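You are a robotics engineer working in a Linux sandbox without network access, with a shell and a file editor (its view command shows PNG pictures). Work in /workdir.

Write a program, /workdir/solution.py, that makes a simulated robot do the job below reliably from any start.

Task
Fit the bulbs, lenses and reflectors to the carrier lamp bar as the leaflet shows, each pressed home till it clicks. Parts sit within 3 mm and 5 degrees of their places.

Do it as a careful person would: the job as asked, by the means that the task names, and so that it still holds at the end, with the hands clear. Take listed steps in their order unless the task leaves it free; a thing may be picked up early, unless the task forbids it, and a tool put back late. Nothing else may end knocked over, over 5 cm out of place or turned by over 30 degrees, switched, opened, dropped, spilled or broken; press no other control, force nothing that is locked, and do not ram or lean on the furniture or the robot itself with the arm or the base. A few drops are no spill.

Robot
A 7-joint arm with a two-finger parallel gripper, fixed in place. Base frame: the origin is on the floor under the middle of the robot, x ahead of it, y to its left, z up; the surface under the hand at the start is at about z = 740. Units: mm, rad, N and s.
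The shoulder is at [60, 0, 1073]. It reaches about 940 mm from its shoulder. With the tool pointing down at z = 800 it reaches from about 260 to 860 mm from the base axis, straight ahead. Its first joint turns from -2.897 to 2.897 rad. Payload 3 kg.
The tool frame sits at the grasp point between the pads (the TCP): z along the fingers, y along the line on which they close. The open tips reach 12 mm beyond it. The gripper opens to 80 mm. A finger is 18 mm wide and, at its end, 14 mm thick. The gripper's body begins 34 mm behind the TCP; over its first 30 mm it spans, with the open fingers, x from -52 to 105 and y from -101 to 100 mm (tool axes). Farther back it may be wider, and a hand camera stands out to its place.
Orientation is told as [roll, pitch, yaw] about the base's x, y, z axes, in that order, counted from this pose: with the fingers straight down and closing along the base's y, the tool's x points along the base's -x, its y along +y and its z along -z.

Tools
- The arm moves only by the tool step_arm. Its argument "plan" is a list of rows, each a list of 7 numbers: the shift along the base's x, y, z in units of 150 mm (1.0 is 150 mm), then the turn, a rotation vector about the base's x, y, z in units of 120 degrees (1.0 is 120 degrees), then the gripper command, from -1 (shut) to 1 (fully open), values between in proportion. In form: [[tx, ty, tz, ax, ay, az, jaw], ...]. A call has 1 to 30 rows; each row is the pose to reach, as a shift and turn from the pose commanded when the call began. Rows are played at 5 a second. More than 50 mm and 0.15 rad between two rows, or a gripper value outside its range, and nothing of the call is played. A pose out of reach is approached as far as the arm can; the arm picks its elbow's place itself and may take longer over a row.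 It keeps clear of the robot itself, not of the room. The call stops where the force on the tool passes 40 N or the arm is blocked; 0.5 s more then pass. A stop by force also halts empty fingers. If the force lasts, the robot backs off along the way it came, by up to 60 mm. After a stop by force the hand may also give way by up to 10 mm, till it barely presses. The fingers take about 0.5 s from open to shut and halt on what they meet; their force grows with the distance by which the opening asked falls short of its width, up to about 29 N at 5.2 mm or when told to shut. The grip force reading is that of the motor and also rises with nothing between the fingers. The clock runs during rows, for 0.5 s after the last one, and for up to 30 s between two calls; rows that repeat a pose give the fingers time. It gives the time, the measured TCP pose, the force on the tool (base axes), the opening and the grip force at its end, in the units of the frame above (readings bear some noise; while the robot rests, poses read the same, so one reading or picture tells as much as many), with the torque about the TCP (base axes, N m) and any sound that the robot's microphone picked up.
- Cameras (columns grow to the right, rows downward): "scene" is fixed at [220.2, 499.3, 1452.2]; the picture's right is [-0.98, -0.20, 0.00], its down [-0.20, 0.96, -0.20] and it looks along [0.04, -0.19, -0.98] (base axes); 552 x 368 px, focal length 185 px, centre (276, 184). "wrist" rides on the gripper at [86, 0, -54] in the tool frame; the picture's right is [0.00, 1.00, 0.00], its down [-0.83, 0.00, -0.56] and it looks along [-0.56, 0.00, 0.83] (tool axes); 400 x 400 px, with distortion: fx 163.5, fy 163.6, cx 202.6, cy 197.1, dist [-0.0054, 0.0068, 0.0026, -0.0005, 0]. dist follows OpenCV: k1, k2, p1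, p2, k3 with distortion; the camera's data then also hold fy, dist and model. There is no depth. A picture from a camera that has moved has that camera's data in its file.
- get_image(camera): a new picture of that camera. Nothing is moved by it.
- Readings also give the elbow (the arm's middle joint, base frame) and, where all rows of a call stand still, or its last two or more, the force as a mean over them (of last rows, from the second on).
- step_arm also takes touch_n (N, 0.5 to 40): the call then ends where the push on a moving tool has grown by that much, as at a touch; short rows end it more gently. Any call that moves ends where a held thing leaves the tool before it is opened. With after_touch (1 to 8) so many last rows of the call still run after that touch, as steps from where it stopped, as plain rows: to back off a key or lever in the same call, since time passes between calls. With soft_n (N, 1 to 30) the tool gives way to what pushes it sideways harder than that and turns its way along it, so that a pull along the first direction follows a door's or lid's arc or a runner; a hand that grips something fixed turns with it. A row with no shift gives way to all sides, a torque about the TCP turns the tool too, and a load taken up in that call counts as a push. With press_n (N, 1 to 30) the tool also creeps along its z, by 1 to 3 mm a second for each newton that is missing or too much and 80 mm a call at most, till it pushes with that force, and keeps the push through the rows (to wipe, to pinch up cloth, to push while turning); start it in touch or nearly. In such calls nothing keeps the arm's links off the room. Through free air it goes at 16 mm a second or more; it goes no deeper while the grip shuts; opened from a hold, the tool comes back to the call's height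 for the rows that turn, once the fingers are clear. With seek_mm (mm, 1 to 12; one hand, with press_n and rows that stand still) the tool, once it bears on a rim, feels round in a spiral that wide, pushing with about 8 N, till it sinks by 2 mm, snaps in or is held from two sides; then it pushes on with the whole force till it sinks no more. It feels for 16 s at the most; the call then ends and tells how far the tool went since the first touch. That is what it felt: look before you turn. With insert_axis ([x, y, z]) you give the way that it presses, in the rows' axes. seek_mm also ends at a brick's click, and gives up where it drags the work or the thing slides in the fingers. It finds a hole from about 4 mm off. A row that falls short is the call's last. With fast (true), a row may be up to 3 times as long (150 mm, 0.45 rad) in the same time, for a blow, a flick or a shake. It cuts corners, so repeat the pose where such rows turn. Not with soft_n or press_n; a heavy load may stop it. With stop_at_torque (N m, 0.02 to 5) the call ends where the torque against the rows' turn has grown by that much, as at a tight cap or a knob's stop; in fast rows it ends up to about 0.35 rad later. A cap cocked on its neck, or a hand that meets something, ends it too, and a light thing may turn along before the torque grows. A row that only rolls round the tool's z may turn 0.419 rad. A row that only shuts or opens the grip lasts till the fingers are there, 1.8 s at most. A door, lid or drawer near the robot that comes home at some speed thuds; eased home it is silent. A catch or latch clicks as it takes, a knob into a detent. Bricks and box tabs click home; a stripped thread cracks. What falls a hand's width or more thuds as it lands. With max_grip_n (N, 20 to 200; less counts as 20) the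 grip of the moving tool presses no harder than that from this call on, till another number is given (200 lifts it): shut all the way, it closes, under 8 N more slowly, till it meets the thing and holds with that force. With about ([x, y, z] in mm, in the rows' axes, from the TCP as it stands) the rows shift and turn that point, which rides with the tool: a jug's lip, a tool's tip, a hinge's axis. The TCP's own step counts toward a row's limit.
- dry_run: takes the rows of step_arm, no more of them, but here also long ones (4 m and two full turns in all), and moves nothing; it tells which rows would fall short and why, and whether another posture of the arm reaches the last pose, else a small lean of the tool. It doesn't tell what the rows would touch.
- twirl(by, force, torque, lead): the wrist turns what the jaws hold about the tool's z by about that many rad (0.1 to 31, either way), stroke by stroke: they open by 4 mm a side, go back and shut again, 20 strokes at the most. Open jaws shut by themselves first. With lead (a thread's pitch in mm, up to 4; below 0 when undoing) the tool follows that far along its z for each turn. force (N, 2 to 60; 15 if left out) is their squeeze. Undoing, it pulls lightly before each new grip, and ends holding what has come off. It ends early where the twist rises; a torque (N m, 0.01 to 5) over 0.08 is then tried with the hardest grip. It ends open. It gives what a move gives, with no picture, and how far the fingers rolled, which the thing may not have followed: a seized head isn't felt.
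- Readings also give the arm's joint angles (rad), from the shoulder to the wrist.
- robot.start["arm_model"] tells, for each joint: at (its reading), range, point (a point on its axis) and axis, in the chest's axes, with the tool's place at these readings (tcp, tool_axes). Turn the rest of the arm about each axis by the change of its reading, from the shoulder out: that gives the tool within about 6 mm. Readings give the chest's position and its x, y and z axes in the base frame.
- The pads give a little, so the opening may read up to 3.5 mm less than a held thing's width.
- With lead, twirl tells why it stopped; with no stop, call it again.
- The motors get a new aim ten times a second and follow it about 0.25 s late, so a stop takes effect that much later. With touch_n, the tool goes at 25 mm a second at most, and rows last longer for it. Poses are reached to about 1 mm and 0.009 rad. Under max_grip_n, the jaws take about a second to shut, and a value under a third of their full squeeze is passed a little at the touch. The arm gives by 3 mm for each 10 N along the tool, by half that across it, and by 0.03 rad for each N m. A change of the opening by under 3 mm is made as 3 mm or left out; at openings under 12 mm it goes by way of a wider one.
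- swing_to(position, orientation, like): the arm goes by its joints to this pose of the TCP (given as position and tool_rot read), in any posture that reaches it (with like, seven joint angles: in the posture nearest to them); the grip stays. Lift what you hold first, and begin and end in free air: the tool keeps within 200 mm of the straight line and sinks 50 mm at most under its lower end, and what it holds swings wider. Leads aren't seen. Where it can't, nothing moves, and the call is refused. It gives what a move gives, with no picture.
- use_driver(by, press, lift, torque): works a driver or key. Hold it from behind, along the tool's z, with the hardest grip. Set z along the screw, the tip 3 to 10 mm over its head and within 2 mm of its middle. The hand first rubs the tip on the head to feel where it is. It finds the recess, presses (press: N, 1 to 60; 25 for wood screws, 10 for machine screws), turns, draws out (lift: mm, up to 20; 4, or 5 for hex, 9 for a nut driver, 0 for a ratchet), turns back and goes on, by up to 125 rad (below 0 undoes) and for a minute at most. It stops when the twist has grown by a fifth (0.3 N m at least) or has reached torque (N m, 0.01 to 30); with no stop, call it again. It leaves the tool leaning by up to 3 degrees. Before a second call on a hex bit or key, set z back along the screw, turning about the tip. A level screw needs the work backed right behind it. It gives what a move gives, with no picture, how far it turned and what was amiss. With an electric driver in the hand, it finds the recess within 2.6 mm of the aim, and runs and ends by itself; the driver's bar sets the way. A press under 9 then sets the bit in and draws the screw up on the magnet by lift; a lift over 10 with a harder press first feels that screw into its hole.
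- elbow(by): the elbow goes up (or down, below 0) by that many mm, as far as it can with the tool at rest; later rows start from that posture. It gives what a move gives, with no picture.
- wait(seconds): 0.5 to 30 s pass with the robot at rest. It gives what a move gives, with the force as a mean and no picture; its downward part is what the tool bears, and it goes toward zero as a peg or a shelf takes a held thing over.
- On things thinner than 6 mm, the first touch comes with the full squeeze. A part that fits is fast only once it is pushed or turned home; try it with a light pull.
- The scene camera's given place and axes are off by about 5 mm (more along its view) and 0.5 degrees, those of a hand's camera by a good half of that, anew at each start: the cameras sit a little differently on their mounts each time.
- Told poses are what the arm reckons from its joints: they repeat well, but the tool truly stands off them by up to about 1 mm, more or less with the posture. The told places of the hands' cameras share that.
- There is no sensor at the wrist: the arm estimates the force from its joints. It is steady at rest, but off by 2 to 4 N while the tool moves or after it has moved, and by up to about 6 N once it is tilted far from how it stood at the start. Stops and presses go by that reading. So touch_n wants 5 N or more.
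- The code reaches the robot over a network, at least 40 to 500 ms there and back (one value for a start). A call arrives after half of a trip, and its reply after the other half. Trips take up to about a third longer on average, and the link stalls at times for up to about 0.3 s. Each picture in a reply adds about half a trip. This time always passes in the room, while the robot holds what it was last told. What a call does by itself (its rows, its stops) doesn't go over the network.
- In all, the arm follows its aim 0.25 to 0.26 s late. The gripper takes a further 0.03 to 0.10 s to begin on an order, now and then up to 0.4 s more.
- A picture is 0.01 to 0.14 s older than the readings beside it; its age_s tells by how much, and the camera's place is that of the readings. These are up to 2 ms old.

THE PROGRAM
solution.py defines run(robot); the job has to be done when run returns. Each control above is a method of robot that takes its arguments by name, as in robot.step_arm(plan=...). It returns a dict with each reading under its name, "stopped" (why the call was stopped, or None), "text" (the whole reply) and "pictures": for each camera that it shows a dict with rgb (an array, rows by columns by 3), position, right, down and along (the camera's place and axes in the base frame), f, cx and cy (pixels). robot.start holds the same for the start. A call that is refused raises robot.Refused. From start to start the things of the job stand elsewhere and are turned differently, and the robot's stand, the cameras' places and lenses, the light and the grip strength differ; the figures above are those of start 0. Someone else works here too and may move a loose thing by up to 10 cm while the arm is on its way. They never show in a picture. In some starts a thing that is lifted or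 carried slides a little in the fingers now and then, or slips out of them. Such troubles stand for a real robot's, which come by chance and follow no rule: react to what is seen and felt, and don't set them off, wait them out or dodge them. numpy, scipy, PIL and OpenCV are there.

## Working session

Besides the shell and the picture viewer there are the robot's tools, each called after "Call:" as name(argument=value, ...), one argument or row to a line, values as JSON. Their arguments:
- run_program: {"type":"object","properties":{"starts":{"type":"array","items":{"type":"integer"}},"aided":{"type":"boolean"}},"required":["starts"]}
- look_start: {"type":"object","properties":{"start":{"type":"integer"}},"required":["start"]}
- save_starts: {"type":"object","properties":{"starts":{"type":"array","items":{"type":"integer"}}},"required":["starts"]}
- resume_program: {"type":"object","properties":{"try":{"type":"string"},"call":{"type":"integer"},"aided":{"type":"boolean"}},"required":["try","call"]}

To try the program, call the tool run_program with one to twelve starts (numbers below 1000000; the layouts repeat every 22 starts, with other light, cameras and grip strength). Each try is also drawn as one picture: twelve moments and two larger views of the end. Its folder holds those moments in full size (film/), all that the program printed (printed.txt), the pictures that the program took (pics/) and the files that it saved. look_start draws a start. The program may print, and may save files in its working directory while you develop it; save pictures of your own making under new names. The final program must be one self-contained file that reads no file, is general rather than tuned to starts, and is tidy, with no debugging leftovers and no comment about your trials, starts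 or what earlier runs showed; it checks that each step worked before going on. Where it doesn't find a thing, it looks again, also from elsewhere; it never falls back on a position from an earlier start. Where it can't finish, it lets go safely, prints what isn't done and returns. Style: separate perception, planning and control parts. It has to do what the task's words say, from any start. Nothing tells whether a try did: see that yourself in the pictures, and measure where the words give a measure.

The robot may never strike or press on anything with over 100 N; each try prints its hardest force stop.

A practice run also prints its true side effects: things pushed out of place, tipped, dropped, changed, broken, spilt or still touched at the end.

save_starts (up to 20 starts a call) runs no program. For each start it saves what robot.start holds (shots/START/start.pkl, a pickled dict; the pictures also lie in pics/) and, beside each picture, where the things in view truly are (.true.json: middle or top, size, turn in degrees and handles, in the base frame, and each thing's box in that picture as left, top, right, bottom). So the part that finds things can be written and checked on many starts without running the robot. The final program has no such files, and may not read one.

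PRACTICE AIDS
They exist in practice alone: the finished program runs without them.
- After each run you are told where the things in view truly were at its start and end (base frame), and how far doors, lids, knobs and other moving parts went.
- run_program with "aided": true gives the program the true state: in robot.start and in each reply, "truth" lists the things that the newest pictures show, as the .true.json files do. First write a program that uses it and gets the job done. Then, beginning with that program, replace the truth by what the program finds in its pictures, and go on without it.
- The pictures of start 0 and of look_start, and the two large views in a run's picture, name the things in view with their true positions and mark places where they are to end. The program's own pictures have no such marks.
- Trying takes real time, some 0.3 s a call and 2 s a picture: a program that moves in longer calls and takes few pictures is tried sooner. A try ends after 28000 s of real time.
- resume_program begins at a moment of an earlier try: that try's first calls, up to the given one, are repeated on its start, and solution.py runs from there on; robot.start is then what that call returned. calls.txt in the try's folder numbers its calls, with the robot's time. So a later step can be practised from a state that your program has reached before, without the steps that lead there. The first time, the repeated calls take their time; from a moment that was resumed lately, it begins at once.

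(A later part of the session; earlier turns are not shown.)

View /workdir/v/a.png

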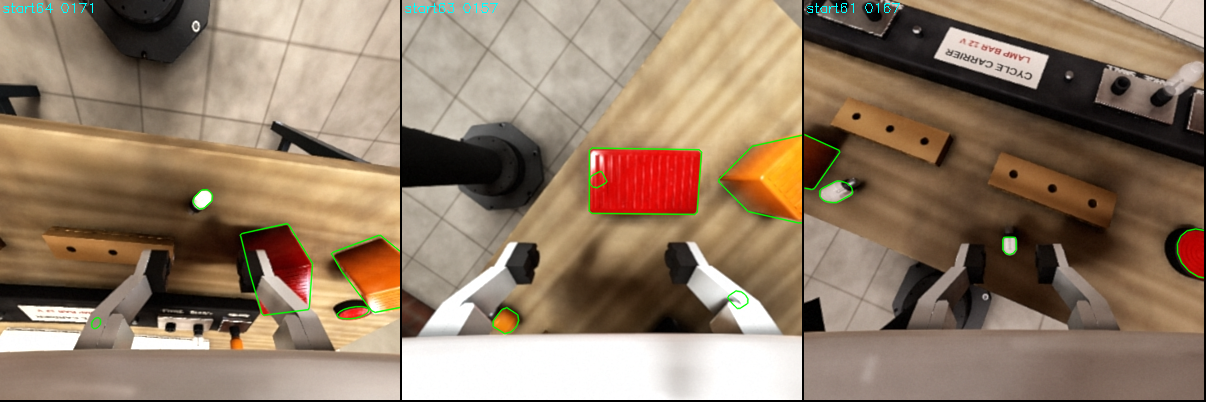

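```bash
cd /workdir && wc -l src/*.py && cat build.sh && cat src/a_model.py
```

```text
  271 src/a_model.py
  568 src/b_perception.py
  411 src/c_planning.py
  221 src/d_control.py
  290 src/e_job.py
   73 src/z_dev.py
 1834 total
#!/bin/bash
# build.sh [final | extra files]
cd /workdir
if [ "$1" = final ]; then cat src/[a-e]_*.py > solution.py; else cat src/[a-e]_*.py src/z_dev.py "$@" > solution.py; fi
python -m py_compile solution.py && wc -l solution.py
python -u smoke.py
"""Fit the bulbs, lenses and reflectors to the carrier lamp bar.

The file has five parts: geometry and models, perception, planning, control and the job.
Units are mm, rad and N; places are in the robot's base frame unless a name says otherwise.
"""
import itertools
from dataclasses import dataclass, replace

import cv2
import numpy as np
from scipy.ndimage import map_coordinates
from scipy.spatial.transform import Rotation

# ======================================================================================
# Geometry and models
# ======================================================================================

UP = np.array([0.0, 0.0, 1.0])
FINGERS_DOWN = np.diag([-1.0, 1.0, -1.0])
TABLE_GUESS = 740.0
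deg = np.radians


def turn(vector):
    return Rotation.from_rotvec(vector).as_matrix()


def turn_of(matrix):
    return Rotation.from_matrix(matrix).as_rotvec()


def about_x(angle):
    return turn([angle, 0.0, 0.0])


def about_y(angle):
    return turn([0.0, angle, 0.0])


def about_z(angle):
    return turn([0.0, 0.0, angle])


def heading(angle):
    return np.array([np.cos(angle), np.sin(angle), 0.0])


def bearing(vector):
    return float(np.arctan2(vector[1], vector[0]))


def wrap(angle, period=2 * np.pi):
    return (angle + period / 2) % period - period / 2


def ramp(value, low, high):
    return np.clip((value - low) / (high - low), 0.0, 1.0)


def flat_distance(a, b):
    return float(np.hypot(a[0] - b[0], a[1] - b[1]))


def hand_axes(yaw, pitch=0.0, roll=0.0):
    """Tool axes; a positive pitch lifts the camera and points the fingers against the yaw."""
    return about_z(yaw) @ about_x(roll) @ about_y(pitch) @ FINGERS_DOWN


@dataclass(frozen=True, eq=False)
class Pose:
    p: np.ndarray
    R: np.ndarray

    def __call__(self, points):
        return np.asarray(points, float) @ self.R.T + self.p

    def __matmul__(self, other):
        return Pose(self(other.p), self.R @ other.R)

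    def inverse(self):
        return Pose(-self.R.T @ self.p, self.R.T)

    def local(self, points):
        return (np.asarray(points, float) - self.p) @ self.R

    def shifted(self, vector):
        return Pose(self.p + vector, self.R)

    @property
    def yaw(self):
        return bearing(self.R[:, 0])


def flat_pose(x, y, z, yaw):
    return Pose(np.array([x, y, z], float), about_z(yaw))


def box_corners(low, high):
    return np.array(list(itertools.product(*zip(low, high))), float)


def ring(radius, count=16):
    angles = np.arange(count) * 2 * np.pi / count
    return radius * np.c_[np.cos(angles), np.sin(angles)]


def lathe(profile, axis):
    """Corners of a body of revolution, from (place along the axis, radius) pairs."""
    return np.vstack([np.insert(ring(radius), axis, at, axis=1) for at, radius in profile])


def cover(length, width, height, edge=2.0):
    """Corners of a lens: a box with bevelled upper and upright edges."""
    x, y, z = length / 2, width / 2, height / 2
    return np.vstack([box_corners((-x, edge - y, -z), (x, y - edge, z - edge)),
                      box_corners((edge - x, -y, -z), (x - edge, y, z - edge)),
                      box_corners((edge - x, edge - y, z), (x - edge, y - edge, z))])


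@dataclass(frozen=True, eq=False)
class Kind:
    """A kind of part. Its frame lies in its middle; a bulb's x runs from stem to glass."""
    name: str
    family: str
    colour: str
    size: tuple
    station: float          # distance of its place from the middle of the bar
    seat: float             # height of its middle over the table, once fitted
    shell: np.ndarray       # corners of the coloured piece
    cap: tuple = ()         # corners of the dark or metal pieces


def bulb(name, colour, length, width, station):
    tip, radius = -length / 2, width / 2
    glass = lathe([(tip + 13, 6), (tip + 13 + 0.35 * radius, radius), (-tip - 0.65 * radius, radius),
                   (-tip - 0.15 * radius, 0.6 * radius), (-tip, 0.2 * radius)], 0)
    cap = lathe([(tip + 8, 6.5), (tip + 13, 6.5)], 0), lathe([(tip, 4), (tip + 8, 4.3)], 0)
    return Kind(name, "bulb", colour, (length, width, width), station, 30 + length / 2, glass, cap)


AMBER_BULB = bulb("amber bulb", "amber", 38, 19, 255)
LARGE_BULB = bulb("large bulb", "white", 38, 19, 196)
SMALL_BULB = bulb("small bulb", "white", 30, 14, 152)
AMBER_LENS = Kind("amber lens", "lens", "amber", (54, 54, 50), 255, 49, cover(54, 54, 50))
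RED_LENS = Kind("red lens", "lens", "red", (92, 54, 50), 174, 49, cover(92, 54, 50))
REFLECTOR = Kind("reflector", "reflector", "red", (52, 52, 12), 96, 30, lathe([(4.5, 24), (6, 20)], 2))
BULBS = (AMBER_BULB, LARGE_BULB, SMALL_BULB)
COVERS = (AMBER_LENS, RED_LENS, REFLECTOR)
KINDS = BULBS + COVERS

# The leaflet's steps: bulbs on the left, bulbs on the right, covers on the left, covers on the right.
STEPS = [(kind, side) for group in (BULBS, COVERS) for side in (-1, 1) for kind in group]

# The bar's frame lies on the table under its middle: x from left to right, y away from its lettering.
BAR_HALF = (290.0, 42.0)
BAR_TOP, PLATE_TOP, SOCKET_TOP = 24.0, 30.0, 38.0
PRINT_RISE = 0.5            # the edges that show lie this much over those heights
LABEL_HALF = (65.26, 25.2)
PLATES = ((232.4, 278.0), (132.3, 215.8))
PLATE_HALF_WIDTH = 23.2
SOCKET_RADIUS = 8.5
BULB_GRIP = 55.8            # the least height at which a fitted bulb is held, for the fingers to clear its socket
BLOCK_SIZE, BLOCK_PITCH = (136.0, 40.0, 14.0), 44.0
LEAFLET_HALF_WIDTH, LEAFLET_HEIGHT, LEAFLET_LEAN, LEAFLET_DEPTH = 210.0, 265.0, 134.0, 193.0

# The hand in the tool frame.
CAMERA_AT = np.array([86.0, 0.0, -54.0])
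CAMERA_ALONG = np.array([-0.5625, 0.0, 0.8268])
FINGER_TIP, FINGER_HALF_WIDTH = 11.5, 9.0
BODY_BOXES = (((-24, -102, -100), (24, 102, -34)), ((-32, -50, -100), (32, 50, -42)),
              ((-53, -30, -88), (-24, 30, -46)), ((32, -20, -100), (66, 20, -72)),
              ((66, -24, -92), (96, 24, -49)), ((96, -24, -92), (106, 24, -58)))


def finger_boxes(opening):
    """Boxes (low, high) that enclose both fingers, in the tool frame."""
    gap = opening / 2
    pieces = ((0, 14.5, -5, FINGER_TIP), (8, 19, -11, -5), (10, 23, -16, -11), (10, 27, -34, -16))
    return [((-9, min(s * (gap + a), s * (gap + b)), z0), (9, max(s * (gap + a), s * (gap + b)), z1))
            for s in (-1, 1) for a, b, z0, z1 in pieces]


class Solid:
    """A convex body: the places that lie behind all of its faces."""

    def __init__(self, pose, normals, offsets, radius):
        self.normals = np.asarray(normals, float) @ pose.R.T
        self.offsets = np.asarray(offsets, float) + self.normals @ pose.p
        self.middle, self.radius = pose.p, radius

    @classmethod
    def box(cls, pose, half):
        return cls(pose, np.vstack([np.eye(3), -np.eye(3)]), np.tile(half, 2), float(np.linalg.norm(half)))

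    def distance(self, points):
        """At most the true distance, and below 0 inside."""
        return (points @ self.normals.T - self.offsets).max(-1)


@dataclass(eq=False)
class Part:
    kind: Kind
    pose: Pose
    quality: float = 0.0    # how well the model matches the picture, 0 to 1
    detail: float = 0.0     # pixels per mm of that picture
    failures: int = 0       # how often handling it went wrong

    @property
    def merit(self):
        return self.quality + 0.25 * min(self.detail, 1.2)

    @property
    def floor(self):
        """The height of the surface that it lies on."""
        return float(self.pose.p[2] - self.kind.size[2] / 2)

    def solid(self):
        half = np.array(self.kind.size) / 2
        if self.kind.family != "reflector":
            return Solid.box(self.pose, half)
        normals = np.vstack([np.c_[ring(1.0, 12), np.zeros(12)], UP, -UP])
        return Solid(self.pose, normals, [half[0]] * 12 + [half[2]] * 2, half[0] + 2)


class Scene:
    """What is known of the table and the things on it."""

    def __init__(self, bar):
        self.bar = bar
        self.mount = np.zeros(6)    # mounting error of the hand's camera
        self.leaflet = None         # (pose at the middle of its front edge, half width)
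        self.blocks = []
        self.loose = []
        self.fitted = []            # (kind, side) of the places that are filled
        self.spots = None           # places on the table where a part may be laid

    @property
    def table(self):
        return float(self.bar.p[2])

    def place(self, kind, side, bar=None):
        """The pose in which a part sits on the bar."""
        upright = about_y(-np.pi / 2) if kind.family == "bulb" else np.eye(3)
        return (bar or self.bar) @ Pose(np.array([side * kind.station, 0.0, kind.seat]), upright)

    def bar_solids(self):
        def block(x, half_x, half_y, top):
            return Solid.box(self.bar @ flat_pose(x, 0, top / 2, 0), (half_x, half_y, top / 2))
        solids = [block(0, *BAR_HALF, BAR_TOP)]
        for side in (-1, 1):
            solids += [block(side * 205, 73, PLATE_HALF_WIDTH, PLATE_TOP), block(side * 204, 60, 8.5, SOCKET_TOP),
                       block(side * REFLECTOR.station, 4.5, 4.5, 31.5)]
        return solids

    def fitted_solids(self, bar=None):
        return [Part(kind, self.place(kind, side, bar)).solid() for kind, side in self.fitted]

    def leaflet_solids(self):
        if self.leaflet is None:
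            return []
        pose, half = self.leaflet
        front = np.array([0, -LEAFLET_HEIGHT, LEAFLET_LEAN]) / np.hypot(LEAFLET_HEIGHT, LEAFLET_LEAN)
        return [Solid(pose, [front, (1, 0, 0), (-1, 0, 0), (0, 1, 0), UP, -UP],
                      [0, half, half, LEAFLET_DEPTH, LEAFLET_HEIGHT, 0], half + 180)]

    def block_solids(self):
        return [Solid.box(pose, np.array(BLOCK_SIZE) / 2) for pose in self.blocks]

    def solids(self, without=()):
        loose = [part.solid() for part in self.loose if part not in without]
        return self.bar_solids() + self.fitted_solids() + self.leaflet_solids() + self.block_solids() + loose
```

```bash
cd /workdir && sed -n 1,420p src/b_perception.py
```

```text
# ======================================================================================
# Perception
# ======================================================================================

class View:
    """A picture with its camera's model and its colours as seen against the table's wood."""

    WOOD = np.array([0.2, 0.33, 4.75])

    def __init__(self, picture, hand=None, opening=80.0):
        self.rgb = np.asarray(picture["rgb"], np.float32)
        self.told = Pose(np.array(picture["position"], float),
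                         np.array([picture["right"], picture["down"], picture["along"]], float).T)
        self.camera, self.hand, self.opening = self.told, hand, opening
        self.focal = np.array([picture["f"], picture.get("fy", picture["f"])], float)
        self.centre = np.array([picture["cx"], picture["cy"]], float)
        self.distortion = np.array(picture.get("dist", np.zeros(5)), float)
        self.free = np.ones(self.rgb.shape[:2], bool)
        self._sort_colours()
        self.mount(np.zeros(6))

    def mounted(self, error):
        """The camera's pose, given its mounting error: a shift and a turn in its own axes."""
        return self.told @ Pose(error[:3], turn(error[3:]))

    def mount(self, error):
        """Take up the mounting error, and mark the pixels that the hand itself hides."""
        self.camera = self.mounted(error)
        if self.hand is None:
            return self
        hidden = np.zeros(self.free.shape, np.uint8)
        for box in finger_boxes(self.opening):
            outline = cv2.convexHull(self.project(self.hand(box_corners(*box))).astype(np.float32))
            cv2.fillConvexPoly(hidden, np.round(outline).astype(np.int32), 1)
        hidden[int(self.project(self.hand([26.0, 0.0, -34.0]))[1]) - 6:] = 1
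        self.free = cv2.dilate(hidden, np.ones((7, 7), np.uint8)) == 0
        return self

    def _sort_colours(self):
        red, green, blue = np.log(cv2.GaussianBlur(self.rgb, (0, 0), 0.6) + 4).transpose(2, 0, 1)
        self.grey = cv2.GaussianBlur(self.rgb.mean(2), (0, 0), 0.6)
        tones = np.dstack([red - green, green - blue, np.log(self.grey + 4)])
        woody = np.all(abs(tones - self.WOOD) < [0.17, 0.15, 0.9], axis=2)
        wood = np.median(tones[woody], axis=0) if woody.mean() > 0.1 else self.WOOD
        self.redness, self.yellowness, self.lightness = (tones - wood).astype(np.float32).transpose(2, 0, 1)
        warmth = self.redness + self.yellowness
        shade = np.clip(-self.lightness, 0.0, 1.9)
        vivid = ramp(warmth - shade * (0.2 + 0.17 * shade), 0.4, 0.85)     # wood looks warmer in the shade
        ambery = ramp(self.yellowness / np.maximum(warmth, 0.1), 0.15, 0.4)
        neutral = ramp(-warmth, 0.12, 0.32)
        dark = ramp(-self.lightness, 0.7, 1.3)
        white = neutral * ramp(self.lightness, -0.35, 0.05)
        narrow_dark = ramp(cv2.morphologyEx(self.lightness, cv2.MORPH_BLACKHAT, np.ones((11, 11), np.uint8)), 0.2, 0.7)
        glare = np.maximum(ramp(-self.yellowness, 0.1, 0.2) * ramp(self.lightness, -0.5, -0.1),
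                           ramp(self.lightness, 0.25, 0.4))
        self.share = {"red": vivid * (1 - ambery), "amber": vivid * ambery, "white": white, "dark": dark * (1 - vivid),
                      "cap": np.maximum(narrow_dark, neutral - white), "glare": glare * (1 - vivid),
                      "wood": (1 - vivid) * (1 - neutral) * (1 - dark) * ramp(self.yellowness, -0.17, -0.09)}

    def project(self, points, camera=None):
        local = (camera or self.camera).local(points)
        depth = np.maximum(local[..., 2], 1.0)
        x, y = np.clip(local[..., 0] / depth, -2.5, 2.5), np.clip(local[..., 1] / depth, -2.5, 2.5)
        k1, k2, p1, p2, k3 = self.distortion
        r2 = x * x + y * y
        radial = 1 + r2 * (k1 + r2 * (k2 + r2 * k3))
        bent = np.stack([x * radial + 2 * p1 * x * y + p2 * (r2 + 2 * x * x),
                         y * radial + p1 * (r2 + 2 * y * y) + 2 * p2 * x * y], axis=-1)
        return bent * self.focal + self.centre

    def rays(self, pixels):
        matrix = np.array([[self.focal[0], 0, self.centre[0]], [0, self.focal[1], self.centre[1]], [0, 0, 1]])
        ideal = cv2.undistortPoints(np.asarray(pixels, float).reshape(-1, 1, 2), matrix, self.distortion)[:, 0]
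        return np.c_[ideal, np.ones(len(ideal))] @ self.camera.R.T

    def on_plane(self, pixels, height):
        """Where the rays of these pixels meet the level plane at this height."""
        rays = self.rays(pixels)
        return self.camera.p + rays * ((height - self.camera.p[2]) / np.minimum(rays[:, 2], -1e-3))[:, None]

    def showing(self, solids, margin=2.0):
        """The pixels whose rays meet one of these solids, each grown by the margin."""
        rows, columns = np.mgrid[0.5:self.free.shape[0]:2, 0.5:self.free.shape[1]:2]
        rays = self.rays(np.c_[columns.ravel(), rows.ravel()])
        met = np.zeros(len(rays), bool)
        for solid in solids:
            rate = solid.normals @ rays.T + 1e-12
            length = (solid.offsets + margin - solid.normals @ self.camera.p)[:, None] / rate
            met |= np.where(rate < 0, length, 0).max(0) < np.where(rate > 0, length, np.inf).min(0)
        return np.kron(met.reshape(rows.shape), np.ones((2, 2), bool))

    def sample(self, image, points):
        """The image's values at these places, and whether each place is in sight."""
        pixels = self.project(points).astype(np.float32)
        grid = pixels.reshape(-1, pixels.shape[-2], 2)
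        values, free = (cv2.remap(np.asarray(layer, np.float32), grid, None, cv2.INTER_LINEAR).reshape(pixels.shape[:-1])
                        for layer in (image, self.free))
        return values, (free > 0.99) & (self.camera.local(points)[..., 2] > 20)

    def detail(self, point):
        """Pixels per mm at this place."""
        return float(self.focal[0] / np.linalg.norm(point - self.camera.p))


class PlanView:
    """A level square grid, onto which the pictures of several views are laid."""

    def __init__(self, frame, half, cell):
        self.frame, self.cell = frame, cell
        self.x, self.y = (np.arange(-h, h + 0.01, cell) for h in half)
        self.points = frame(np.dstack([*np.meshgrid(self.x, self.y), np.zeros((len(self.y), len(self.x)))]))

    def blend(self, views, layer, sharpness=0.0):
        """The mean of the views' layers, the nearer views weighing more; 0 where none sees."""
        total, weights = 0.0, 1e-12
        for view in views:
            values, seen = view.sample(layer(view), self.points)
            weight = seen * (400 / np.linalg.norm(self.points - view.camera.p, axis=2)) ** sharpness
            total, weights = total + weight * values, weights + weight
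        return (total / weights).astype(np.float32)

    def match(self, layers, pattern, radius, step):
        """Per cell, the best score and yaw of a pattern; pattern(x, y) gives a weight for each layer."""
        span = np.arange(-int(radius / self.cell), int(radius / self.cell) + 1) * self.cell
        x, y = np.meshgrid(span, span)
        angles = np.arange(0, np.pi, step)
        best, best_yaw = np.full(layers[0].shape, -np.inf), np.zeros(layers[0].shape)
        for angle in angles:
            c, s = np.cos(angle), np.sin(angle)
            score = sum(cv2.filter2D(layer, -1, weights.astype(np.float32), borderType=cv2.BORDER_CONSTANT)
                        for layer, weights in zip(layers, pattern(c * x + s * y, c * y - s * x)))
            best_yaw[score > best] = angle + self.frame.yaw
            best = np.maximum(best, score)
        return best, best_yaw


def evenly(region):
    return region / max(region.sum(), 1)


# ---- The bar --------------------------------------------------------------------------

def spot_bar(views, table, least, near=None):
    """The bar's rough pose, as a dark strip with a white label on wood; None if it isn't seen."""
    def pattern(x, y):
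        def within(half_x, half_y):
            return (abs(x) < half_x) & (abs(y) < half_y)
        label, body = within(*LABEL_HALF), within(*BAR_HALF)
        border = within(BAR_HALF[0] + 35, BAR_HALF[1] + 35) & ~within(BAR_HALF[0] + 5, BAR_HALF[1] + 10)
        return 0.4 * evenly(body & ~label), 0.3 * evenly(label), 0.3 * evenly(border)

    middle, half, cell = ((0.0, 0.0), (1100, 1100), 7.0) if near is None else (near.p[:2], (480, 480), 4.0)
    plan = PlanView(flat_pose(*middle, table + BAR_TOP, 0.0), half, cell)
    layers = [plan.blend(views, lambda view: 2 * view.share[name] - 1, 3) for name in ("dark", "white", "wood")]
    score, yaw = plan.match(layers, pattern, 335, deg(2))
    at = np.unravel_index(score.argmax(), score.shape)
    return flat_pose(*plan.points[at][:2], table, yaw[at]) if score[at] > least else None


def right_way_round(views, bar):
    """The bar's pose with x running from left to right: the label's red line is its lower one."""
    x, y = np.meshgrid(np.linspace(-45, 45, 46), np.linspace(3, 17, 8))
    redness = []
    for side in (-1, 1):
        samples = [view.sample(view.redness, bar(np.dstack([x, side * y, 0 * x + BAR_TOP]))) for view in views]
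        redness.append(np.concatenate([values[seen] for values, seen in samples]).mean())
    return bar if redness[0] > redness[1] else Pose(bar.p, bar.R @ about_z(np.pi))


def bar_edges(eye):
    """Points on the bar's edges as seen from eye, in the bar's frame.

    Gives the points, their outward normals and 1 or -1 for a lighter or darker inside.
    """
    edges = []

    def rectangle(x0, x1, half_y, z, contrast, count, all_round=False):
        corners = np.array([[x0, -half_y, z], [x1, -half_y, z], [x1, half_y, z], [x0, half_y, z]])
        for a, b in zip(corners, np.roll(corners, -1, axis=0)):
            normal = np.cross(b - a, UP) / np.linalg.norm(b - a)
            if all_round or (eye - a) @ normal < 0:
                edges.extend((a + t * (b - a), normal, contrast) for t in np.linspace(0.08, 0.92, count))

    rectangle(-LABEL_HALF[0], LABEL_HALF[0], LABEL_HALF[1], BAR_TOP, 1, 20, all_round=True)
    rectangle(1 - BAR_HALF[0], BAR_HALF[0] - 1, BAR_HALF[1] - 0.4, BAR_TOP - 1.7, -1, 30)
    for side in (-1, 1):
        for plate in PLATES:
            rectangle(*sorted(side * x for x in plate), PLATE_HALF_WIDTH, PLATE_TOP, 1, 10)
        for kind, (nx, ny) in itertools.product(BULBS, ring(1.0)):
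            normal, middle = np.array([nx, ny, 0.0]), np.array([side * kind.station, 0.0, 0.0])
            height = PLATE_TOP if (eye - middle) @ normal > SOCKET_RADIUS else SOCKET_TOP
            edges.append((middle + SOCKET_RADIUS * normal + height * UP, normal, -1))
    points, normals, contrast = (np.array(column) for column in zip(*edges))
    return points + PRINT_RISE * UP, normals, contrast


def find_edges(view, camera, points, normals, contrast, reach):
    """Look up to reach pixels across each model edge for the step in brightness."""
    pixels = view.project(points, camera)
    along = view.project(points + 0.1 * np.cross(normals, UP), camera) - pixels
    along /= np.linalg.norm(along, axis=1)[:, None] + 1e-9
    across = along[:, ::-1] * [1, -1]
    across *= np.sign(((view.project(points + 0.1 * normals, camera) - pixels) * across).sum(1))[:, None]
    offsets = np.arange(-reach - 1, reach + 1.01, 0.25)
    lines = pixels[:, None] + offsets[None, :, None] * across[:, None]
    profile = sum(map_coordinates(view.grey, (lines + k * along[:, None]).T[::-1], order=1).T for k in (-1, 0, 1)) / 3
    step, offsets = (profile[:, :-8] - profile[:, 8:]) * contrast[:, None], offsets[4:-4]
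    peak, height = step.argmax(1), step.max(1)
    weight = np.maximum(step - 0.6 * height[:, None], 0) * (abs(offsets - offsets[peak][:, None]) < 2)
    found = pixels + ((weight * offsets).sum(1) / (weight.sum(1) + 1e-9))[:, None] * across
    clear = map_coordinates(view.free.astype(np.float32), lines.T[::-1], order=0).min(0) > 0
    return found, across, clear & (height > 10) & (peak > 0) & (peak < len(offsets) - 1)


def fit_bar(views, bar, mount):
    """Fit the bar's pose, the table's height and the camera's mount to the bar's edges.

    Gives the pose, the mounting error and the number of edge points that agree with them.
    """
    lever = np.array([1, 1, 1, 200, 200, 200])
    slack = np.r_[30, 30, 10, 30, np.full(6, 8), 0.5, np.ones(3 * len(views))]

    def unpack(x):
        error = mount + x[4:10] / lever
        cameras = [view.mounted(error).shifted(shift) for view, shift in zip(views, x[11:].reshape(-1, 3))]
        return flat_pose(*(bar.p + x[:3]), bar.yaw + x[3] / 200), error, cameras

    def misses(x):
        pose, _, cameras = unpack(x)
        return np.concatenate([((view.project(pose(points), camera) - found) * across).sum(1) + contrast * x[10]
                               for view, camera, (points, contrast, found, across) in zip(views, cameras, matches)])

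    x = np.zeros(len(slack))
    for reach in (8, 5, 3, 2):
        pose, _, cameras = unpack(x)
        matches = []
        for view, camera in zip(views, cameras):
            points, normals, contrast = bar_edges(pose.local(camera.p))
            found, across, good = find_edges(view, camera, pose(points), normals @ pose.R.T, contrast, reach)
            matches.append((points[good], contrast[good], found[good], across[good]))
        x = solve(misses, x, slack, scale=max(0.3, reach / 6))
    return *unpack(x)[:2], int((abs(misses(x)) < 0.7).sum())


class BarTracker:
    """Follows the bar by comparing what shows of its top with a first picture from the same pose."""

    def __init__(self, view, bar):
        self.points = PlanView(flat_pose(0, 0, BAR_TOP, 0), np.add(BAR_HALF, 3), 1.5).points
        self.first, self.seen = view.sample(view.grey, bar(self.points))

    def align(self, view, scene, bar):
        """The pose near this one in which both pictures agree best, and their correlation."""
        def pattern(image):
            fine, coarse = (cv2.GaussianBlur(image * shown, (0, 0), width) / (cv2.GaussianBlur(shown, (0, 0), width) + 1e-6)
                            for width in (blur, 4 * blur))
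            return (fine - coarse)[shown > 0] / 20

        def moved(x):
            return bar @ flat_pose(x[0], x[1], 0, x[2] / 200)

        def look(pose):
            return view.sample(view.grey, pose(self.points))[0]

        for blur in (5.0, 2.5, 0.7):
            covered, seen = view.sample(view.showing(scene.fitted_solids(bar), 3.0), bar(self.points))
            shown = (self.seen & seen & (covered == 0)).astype(np.float32)
            if shown.mean() < 0.1:
                return bar, 0.0
            bar = moved(solve(lambda x: pattern(look(moved(x)) - self.first), np.zeros(3), np.full(3, 30.0),
                              scale=1.0, rounds=8, probe=0.4))
        return bar, float(np.corrcoef(pattern(look(bar)), pattern(self.first))[0, 1])

    def follow(self, view, scene):
        """The bar's pose now, or None if it isn't seen well."""
        bar, match = self.align(view, scene, scene.bar)
        if match < 0.75 and (rough := spot_bar([view], scene.table, 0.1, scene.bar)):
            yaw = scene.bar.yaw + wrap(rough.yaw - scene.bar.yaw, np.pi)
            bar, match = self.align(view, scene, flat_pose(*rough.p, yaw))
        return bar if match >= 0.75 else None


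def solve(misses, x, slack, scale, rounds=4, probe=0.05):
    """Robust Gauss-Newton steps; slack tells how far each unknown may plausibly lie from 0."""
    for _ in range(rounds):
        miss = misses(x)
        slopes = np.array([misses(x + probe * unit) - miss for unit in np.eye(len(x))]).T / probe
        weighted = slopes.T / (1 + (miss / scale) ** 2)
        step = np.linalg.solve(weighted @ slopes + np.diag(slack ** -2.0), -weighted @ miss - x / slack ** 2)
        x = x + step
        if abs(step).max() < 0.02:
            break
    return x


# ---- The parts ------------------------------------------------------------------------

SURE = 0.68     # a find of this quality is taken for a part


def outside(corners, pixels):
    """How many pixels each pixel lies outside the hull of these corners; below 0 inside."""
    hull = corners[cv2.convexHull(corners.astype(np.float32), returnPoints=False)[:, 0]]
    normals = (np.roll(hull, -1, axis=0) - hull)[:, ::-1] * [1, -1]
    normals /= np.linalg.norm(normals, axis=1)[:, None] + 1e-9
    return (pixels @ normals.T - (hull * normals).sum(1)).max(1)


class Outline:
    """Compares a part's model with the patch of a picture round it."""

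    def __init__(self, view, kind, pose, hidden, margin):
        self.view, self.kind = view, kind
        corners = view.project(pose(np.vstack([kind.shell, *kind.cap])))
        low, high = corners.min(0) - margin, corners.max(0) + margin
        stride = max(1, int((high - low).max() / 70))
        columns, rows = np.mgrid[int(low[0]):int(high[0]) + 1:stride, int(low[1]):int(high[1]) + 1:stride].reshape(2, -1)
        self.pixels = np.c_[columns, rows].astype(float)
        at = np.clip(rows, 0, view.free.shape[0] - 1), np.clip(columns, 0, view.free.shape[1] - 1)
        self.seen = view.free[at] & ~hidden[at] & (at[0] == rows) & (at[1] == columns)
        self.colour, self.cap, self.wood = (view.share[name][at] for name in (kind.colour, "cap", "wood"))
        glare = view.share["glare"][at] if kind.colour != "white" else 0.0
        self.weight = self.seen * (1 - glare)

    def draw(self, pose, bleed, soft):
        def covered(corners, grown):
            return 0.5 - 0.5 * np.tanh((outside(self.view.project(pose(corners)), self.pixels) - grown) / (2 * soft))
        shell = covered(self.kind.shell, bleed)
        if self.kind.family == "lens":
            # Its flanks mirror the table when seen at a slant; only the upper end surely shows its colour.
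            corners = pose(self.kind.shell)
            corners[:, 2] = np.maximum(corners[:, 2], corners[:, 2].max() - 12)
            shell = np.clip(self.colour, covered(pose.local(corners), bleed), shell)
        return shell, np.max([0 * shell] + [covered(piece, 0.0) for piece in self.kind.cap], axis=0) * (1 - shell)

    def misses(self, pose, bleed=0.0, soft=0.5):
        shell, cap = self.draw(pose, bleed, soft)
        miss = (shell - self.colour) * self.weight
        if not self.kind.cap:
            return miss
        # A stem is dark or gleams white, as the light falls.
        stem = np.maximum(self.cap, self.colour if self.kind.colour == "white" else 1 - self.weight)
        return np.r_[miss * (1 - cap), 0.7 * (shell + cap - np.maximum(stem, self.colour)) * self.seen,
                     0.7 * shell * self.cap * self.seen]

    def quality(self, pose):
        """The overlap of model and picture, lowered where the part is partly out of sight."""
        shell, cap = self.draw(pose, 0.0, 0.4)
        distance = outside(self.view.project(pose(self.kind.shell)), self.pixels)
        near = (distance < 5) * self.weight * (1 - cap)
        overlap = (np.minimum(shell, self.colour) * near).sum() / ((np.maximum(shell, self.colour) * near).sum() + 1e-9)
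        return float(overlap * min(1.0, 1.15 * (shell * self.seen).sum() / (shell.sum() + 1e-9)))

    def wood_around(self, pose):
        distance = outside(self.view.project(pose(self.kind.shell)), self.pixels)
        around = (distance > 2) & self.seen
        return float(self.wood[around].mean()) if around.any() else 0.0


def fit_pose(view, kind, pose, hidden, moved, slack, stages=((10, 1.5), (5, 0.6))):
    """Fit the pose moved(pose, x) to the picture; gives a Part."""
    for margin, soft in stages:
        outline = Outline(view, kind, pose, hidden, margin)
        x = solve(lambda x: outline.misses(moved(pose, x[1:]), x[0], soft), np.zeros(1 + len(slack)),
                  np.r_[0.5, slack], scale=0.7, rounds=6)
        pose = moved(pose, x[1:])
    return Part(kind, pose, outline.quality(pose), view.detail(pose.p))


def fit_part(view, kind, pose, hidden):
    """Fit a part that lies on a level surface."""
    def moved(pose, x):
        return Pose(pose.p + [x[0], x[1], 0.0], about_z(x[2] / 20) @ pose.R)
    return fit_pose(view, kind, pose, hidden, moved, [20, 20, 0.01 if kind.family == "reflector" else 20])


def guess_pose(view, kind, pixel, level, hidden):
    """A first pose for a part whose coloured piece shows round this pixel."""
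    height = level + kind.size[2] / 2
    middle = (kind.shell.min(0) + kind.shell.max(0)) / 2
    spot = view.on_plane(pixel, height + middle[2])[0] - middle[2] * UP
    period = 2 * np.pi if kind.family == "bulb" else np.pi
    yaws = [0.0] if kind.family == "reflector" else np.arange(0, period, deg(15))
    poses = [Pose(spot - middle[0] * heading(yaw), about_z(yaw)) for yaw in yaws]
    outline = Outline(view, kind, poses[0], hidden, 6 + 0.6 * kind.size[0] * view.detail(spot))
    return min(poses, key=lambda pose: np.square(outline.misses(pose, soft=0.8)).sum()), outline


def blobs(view, colour, hidden):
    """The patches of a colour, largest first: (area, middle pixel, whether an edge of the view cuts it)."""
    mask = ((view.share[colour] > 0.5) & view.free & ~hidden).astype(np.uint8)
    mask = cv2.morphologyEx(mask, cv2.MORPH_CLOSE, np.ones((3, 3), np.uint8))
    count, labels, stats, middles = cv2.connectedComponentsWithStats(mask)
    fringe = cv2.erode(view.free.astype(np.uint8), np.ones((5, 5), np.uint8), borderValue=0) == 0
    cut = np.bincount(labels[fringe], minlength=count) > 0.5 * np.sqrt(stats[:, cv2.CC_STAT_AREA])
    return sorted(zip(stats[1:, cv2.CC_STAT_AREA], middles[1:], cut[1:]), key=lambda blob: -blob[0])


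def spot_parts(view, scene):
    """The loose parts that a view shows on the table."""
    on_bar, on_leaflet = view.showing(scene.bar_solids()), view.showing(scene.leaflet_solids(), 4.0)
    taken = view.showing(scene.fitted_solids(), 3.0)
    found = []
    for colour in ("red", "amber", "white"):
        hidden = taken | (on_bar | on_leaflet if colour == "white" else False)
        for area, pixel, cut in blobs(view, colour, hidden):
            spot = view.on_plane(pixel, scene.table + 15)[0]
            steep = view.camera.p[2] - spot[2] > 0.5 * flat_distance(view.camera.p, spot)
            if area < 8 or not steep or taken[int(pixel[1]), int(pixel[0])] or flat_distance(spot, scene.bar.p) > 750:
                continue
            fits = []
            for kind in (kind for kind in KINDS if kind.colour == colour and not (cut and kind.family == "bulb")):
                expected = cv2.contourArea(cv2.convexHull(view.project(kind.shell + spot).astype(np.float32)))
                if 0.25 * expected < area < 2.5 * expected:
                    guess, outline = guess_pose(view, kind, pixel, scene.table, hidden)
                    if outline.wood_around(guess) > 0.2:
                        fits.append(fit_part(view, kind, guess, hidden))
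            best = max(fits, key=lambda part: part.quality, default=None)
```

```bash
cd /workdir && sed -n 420,570p src/b_perception.py
```

```text
            best = max(fits, key=lambda part: part.quality, default=None)
            if best is not None and best.quality > 0.45 and stands_free(view, scene, best, on_leaflet):
                found.append(replace(best, quality=min(best.quality, 0.55), detail=0.0) if cut else best)
                taken = taken | view.showing([best.solid()], 1.0)
    return found


def stands_free(view, scene, part, on_leaflet):
    """Whether a find stands on the table, and is no print or reflection on the bar or the leaflet."""
    foot = np.array([*part.pose.p[:2], scene.table])
    column, row = np.clip(view.project(foot), 0, np.array(on_leaflet.shape[::-1]) - 1).astype(int)
    return not on_leaflet[row, column] and not np.all(np.abs(scene.bar.local(foot)[:2]) < BAR_HALF)


def merge_parts(finds):
    """One part for each spot: the find that was seen best."""
    parts = []
    for find in sorted(finds, key=lambda part: -part.merit):
        if all(flat_distance(find.pose.p, part.pose.p) > (find.kind.size[1] + part.kind.size[1]) / 2 for part in parts):
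            parts.append(find)
    return parts


def update_parts(view, scene):
    """Bring the list of loose parts up to date with a view."""
    shown = []
    for find in spot_parts(view, scene):
        same = [part for part in scene.loose if part.kind.colour == find.kind.colour and part not in shown
                and flat_distance(part.pose.p, find.pose.p) < 0.8 * max(part.kind.size[1], find.kind.size[1])]
        if same:
            part = min(same, key=lambda part: flat_distance(part.pose.p, find.pose.p))
            moved = find.quality > 0.85 and flat_distance(part.pose.p, find.pose.p) > 4 + 4 / find.detail
            if find.quality > SURE and (moved or find.merit > part.merit):
                part.kind, part.pose, part.quality, part.detail = find.kind, find.pose, find.quality, find.detail
            shown.append(part)
        elif find.quality > SURE:
            scene.loose.append(find)
            shown.append(find)
    scene.loose = [part for part in scene.loose if part in shown or not is_gone(view, scene, part)]


def colour_share(view, part, hidden):
    """How much of a part's outline shows its colour, and how much of it is in sight."""
    outline = Outline(view, part.kind, part.pose, hidden, 3)
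    shell = outside(view.project(part.pose(part.kind.shell)), outline.pixels) < 0
    return (float((shell * outline.weight * outline.colour).sum() / ((shell * outline.weight).sum() + 1e-9)),
            float((shell * outline.seen).sum() / (shell.sum() + 1e-9)))


def is_gone(view, scene, part):
    """Whether a view shows clearly that the part is no longer where it was."""
    if view.detail(part.pose.p) < 0.4 or not view.sample(view.grey, part.pose.p[None])[1][0]:
        return False
    sight = np.linspace(part.pose.p, view.camera.p, 60)
    if any(solid.distance(sight).min() < 4 for solid in scene.solids(without=(part,))):
        return False
    share, seen = colour_share(view, part, ~view.free)
    return seen > 0.9 and share < 0.25


def has_moved(view, part):
    """Whether a near view shows the part off its known pose; the more often that was wrong, the more it takes."""
    share, seen = colour_share(view, part, ~view.free)
    fit = fit_part(view, part.kind, part.pose, ~view.free)
    off = flat_distance(fit.pose.p, part.pose.p) + 0.4 * part.kind.size[0] * abs(wrap(fit.pose.yaw - part.pose.yaw))
    return seen > 0.3 and share < 0.5 - 0.15 * part.failures or fit.quality > 0.8 and off > 6 + 4 * part.failures


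def ribs_across(view, part):
    """The pose of a square lens, turned so that its ribs run across it as they do on the bar."""
    x, y = np.meshgrid(*[np.arange(-20, 20.1, 0.5)] * 2)
    top, _ = view.sample(np.log(view.rgb[..., :2].sum(2) + 8), part.pose(np.dstack([x, y, 0 * x + part.kind.size[2] / 2])))
    waves = np.exp(2j * np.pi * x[0][:, None] / np.arange(4.5, 8.5, 0.1)) * np.hanning(len(x))[:, None]
    along, across = (abs(np.gradient(np.median(top, axis=axis)) @ waves).max() for axis in (0, 1))
    return part.pose if along > across else Pose(part.pose.p, about_z(np.pi / 2) @ part.pose.R)


# ---- The other things on the table ----------------------------------------------------

def spot_leaflet(views, scene):
    """The leaflet's front edge, where a wide white sheet meets the wood: (pose, half width) or None."""
    border = []
    for view in views:
        white = (view.share["white"] > 0.5) & view.free & ~view.showing(scene.bar_solids(), 6.0)
        sheet = cv2.morphologyEx(white.astype(np.uint8), cv2.MORPH_CLOSE, np.ones((5, 5), np.uint8))
        sheet = cv2.morphologyEx(sheet, cv2.MORPH_OPEN, np.ones((7, 7), np.uint8))
        _, labels, stats, _ = cv2.connectedComponentsWithStats(sheet)
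        sheet *= stats[labels, cv2.CC_STAT_AREA] > 1200     # a bulb is smaller
        wood = cv2.dilate(((view.share["wood"] > 0.5) & view.free).astype(np.uint8), np.ones((7, 7), np.uint8))
        rows, columns = np.nonzero((sheet > cv2.erode(sheet, np.ones((3, 3), np.uint8))) & (wood > 0))
        if len(rows):
            border.append(view.on_plane(np.c_[columns, rows], scene.table))
    if not border:
        return None
    away = bearing(scene.bar.R[:, 1] * np.sign(scene.bar.R[:, 1] @ scene.bar.p)) - np.pi / 2
    frame = flat_pose(*scene.bar.p, away)
    points = np.vstack(border)
    x, y, _ = frame.local(points).T
    points = points[(abs(x) < 520) & (y > BAR_HALF[1]) & (y < 480)]
    best = np.zeros(0, bool), None
    for yaw in away + deg(np.arange(-40, 40.1, 1.0)):
        depth = flat_pose(*frame.p, yaw).local(points)[:, 1]
        for level in np.arange(0, 500, 4.0):
            on_line = abs(depth - level) < 4
            if on_line.sum() > best[0].sum():
                best = on_line, yaw
    if best[0].sum() < 60:
        return None
    x, y, _ = flat_pose(*frame.p, best[1]).local(points[best[0]]).T
    slope, level = np.polyfit(x, y, 1)
    edge = flat_pose(*frame.p, best[1]) @ flat_pose(0, level, 0, np.arctan(slope))
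    # Along that line, the sheet is where its lower margin shows.
    margin = PlanView(edge @ flat_pose(0, 3, 6, 0), (700, 0), 2.0)
    paper = margin.blend(views, lambda view: view.share["white"] - view.share["wood"], 2)[0]
    middle = margin.x[np.convolve(paper, np.ones(int(LEAFLET_HALF_WIDTH) + 1), "same").argmax()]
    return edge @ flat_pose(middle, 0, 0, 0), LEAFLET_HALF_WIDTH + 3


def spot_blocks(views, scene):
    """The poses of the wooden blocks: tinted bars with a row of three dark holes."""
    def pattern(x, y):
        def within(grown):
            return (abs(x) < BLOCK_SIZE[0] / 2 + grown) & (abs(y) < BLOCK_SIZE[1] / 2 + grown)
        from_hole = np.min([np.hypot(x - at, y) for at in (-BLOCK_PITCH, 0, BLOCK_PITCH)], axis=0)
        return (evenly(from_hole < 4.5) - evenly(within(-4) & (from_hole > 8)),
                evenly(within(-3) & (from_hole > 8)) - evenly(within(14) & ~within(5)))

    def on_table(view):
        return ~view.showing(scene.leaflet_solids() + scene.bar_solids()[:1], 1.0)

    plan = PlanView(scene.bar.shifted(BLOCK_SIZE[2] * UP), (560, 330), 2.5)
    dark = plan.blend(views, lambda view: ramp(-view.lightness, -0.3, 1.5) * on_table(view), 6)
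    tint = plan.blend(views, lambda view: ramp(view.yellowness + 0.5 * view.redness, 0, 0.25) * view.share["wood"], 6)
    score, yaw = plan.match([dark, 0.5 * tint], pattern, 90, deg(4))
    blocks = []
    while score.max() > 0.6 and len(blocks) < 4:
        at = np.unravel_index(score.argmax(), score.shape)
        blocks.append(flat_pose(*plan.points[at][:2], scene.table + BLOCK_SIZE[2] / 2, yaw[at]))
        score[Solid.box(blocks[-1], (BLOCK_SIZE[0] - 10, BLOCK_SIZE[1] - 2, 50)).distance(plan.points) < 0] = 0
    return blocks


def table_spots(scene):
    """A grid of places that surely lie on the table, because they lie among the things that stand on it."""
    marks = [part.pose.p for part in scene.loose if part.quality > 0.84]
    marks += list(scene.bar(box_corners((-BAR_HALF[0], -90, 0), (BAR_HALF[0], 90, 0))))
    x, y = np.meshgrid(np.arange(-600, 601, 18.0), np.arange(-400, 401, 18.0))
    spots = scene.bar(np.c_[x.ravel(), y.ravel(), np.zeros(x.size)])
    return spots[outside(np.array(marks)[:, :2], spots[:, :2]) < 0]
```

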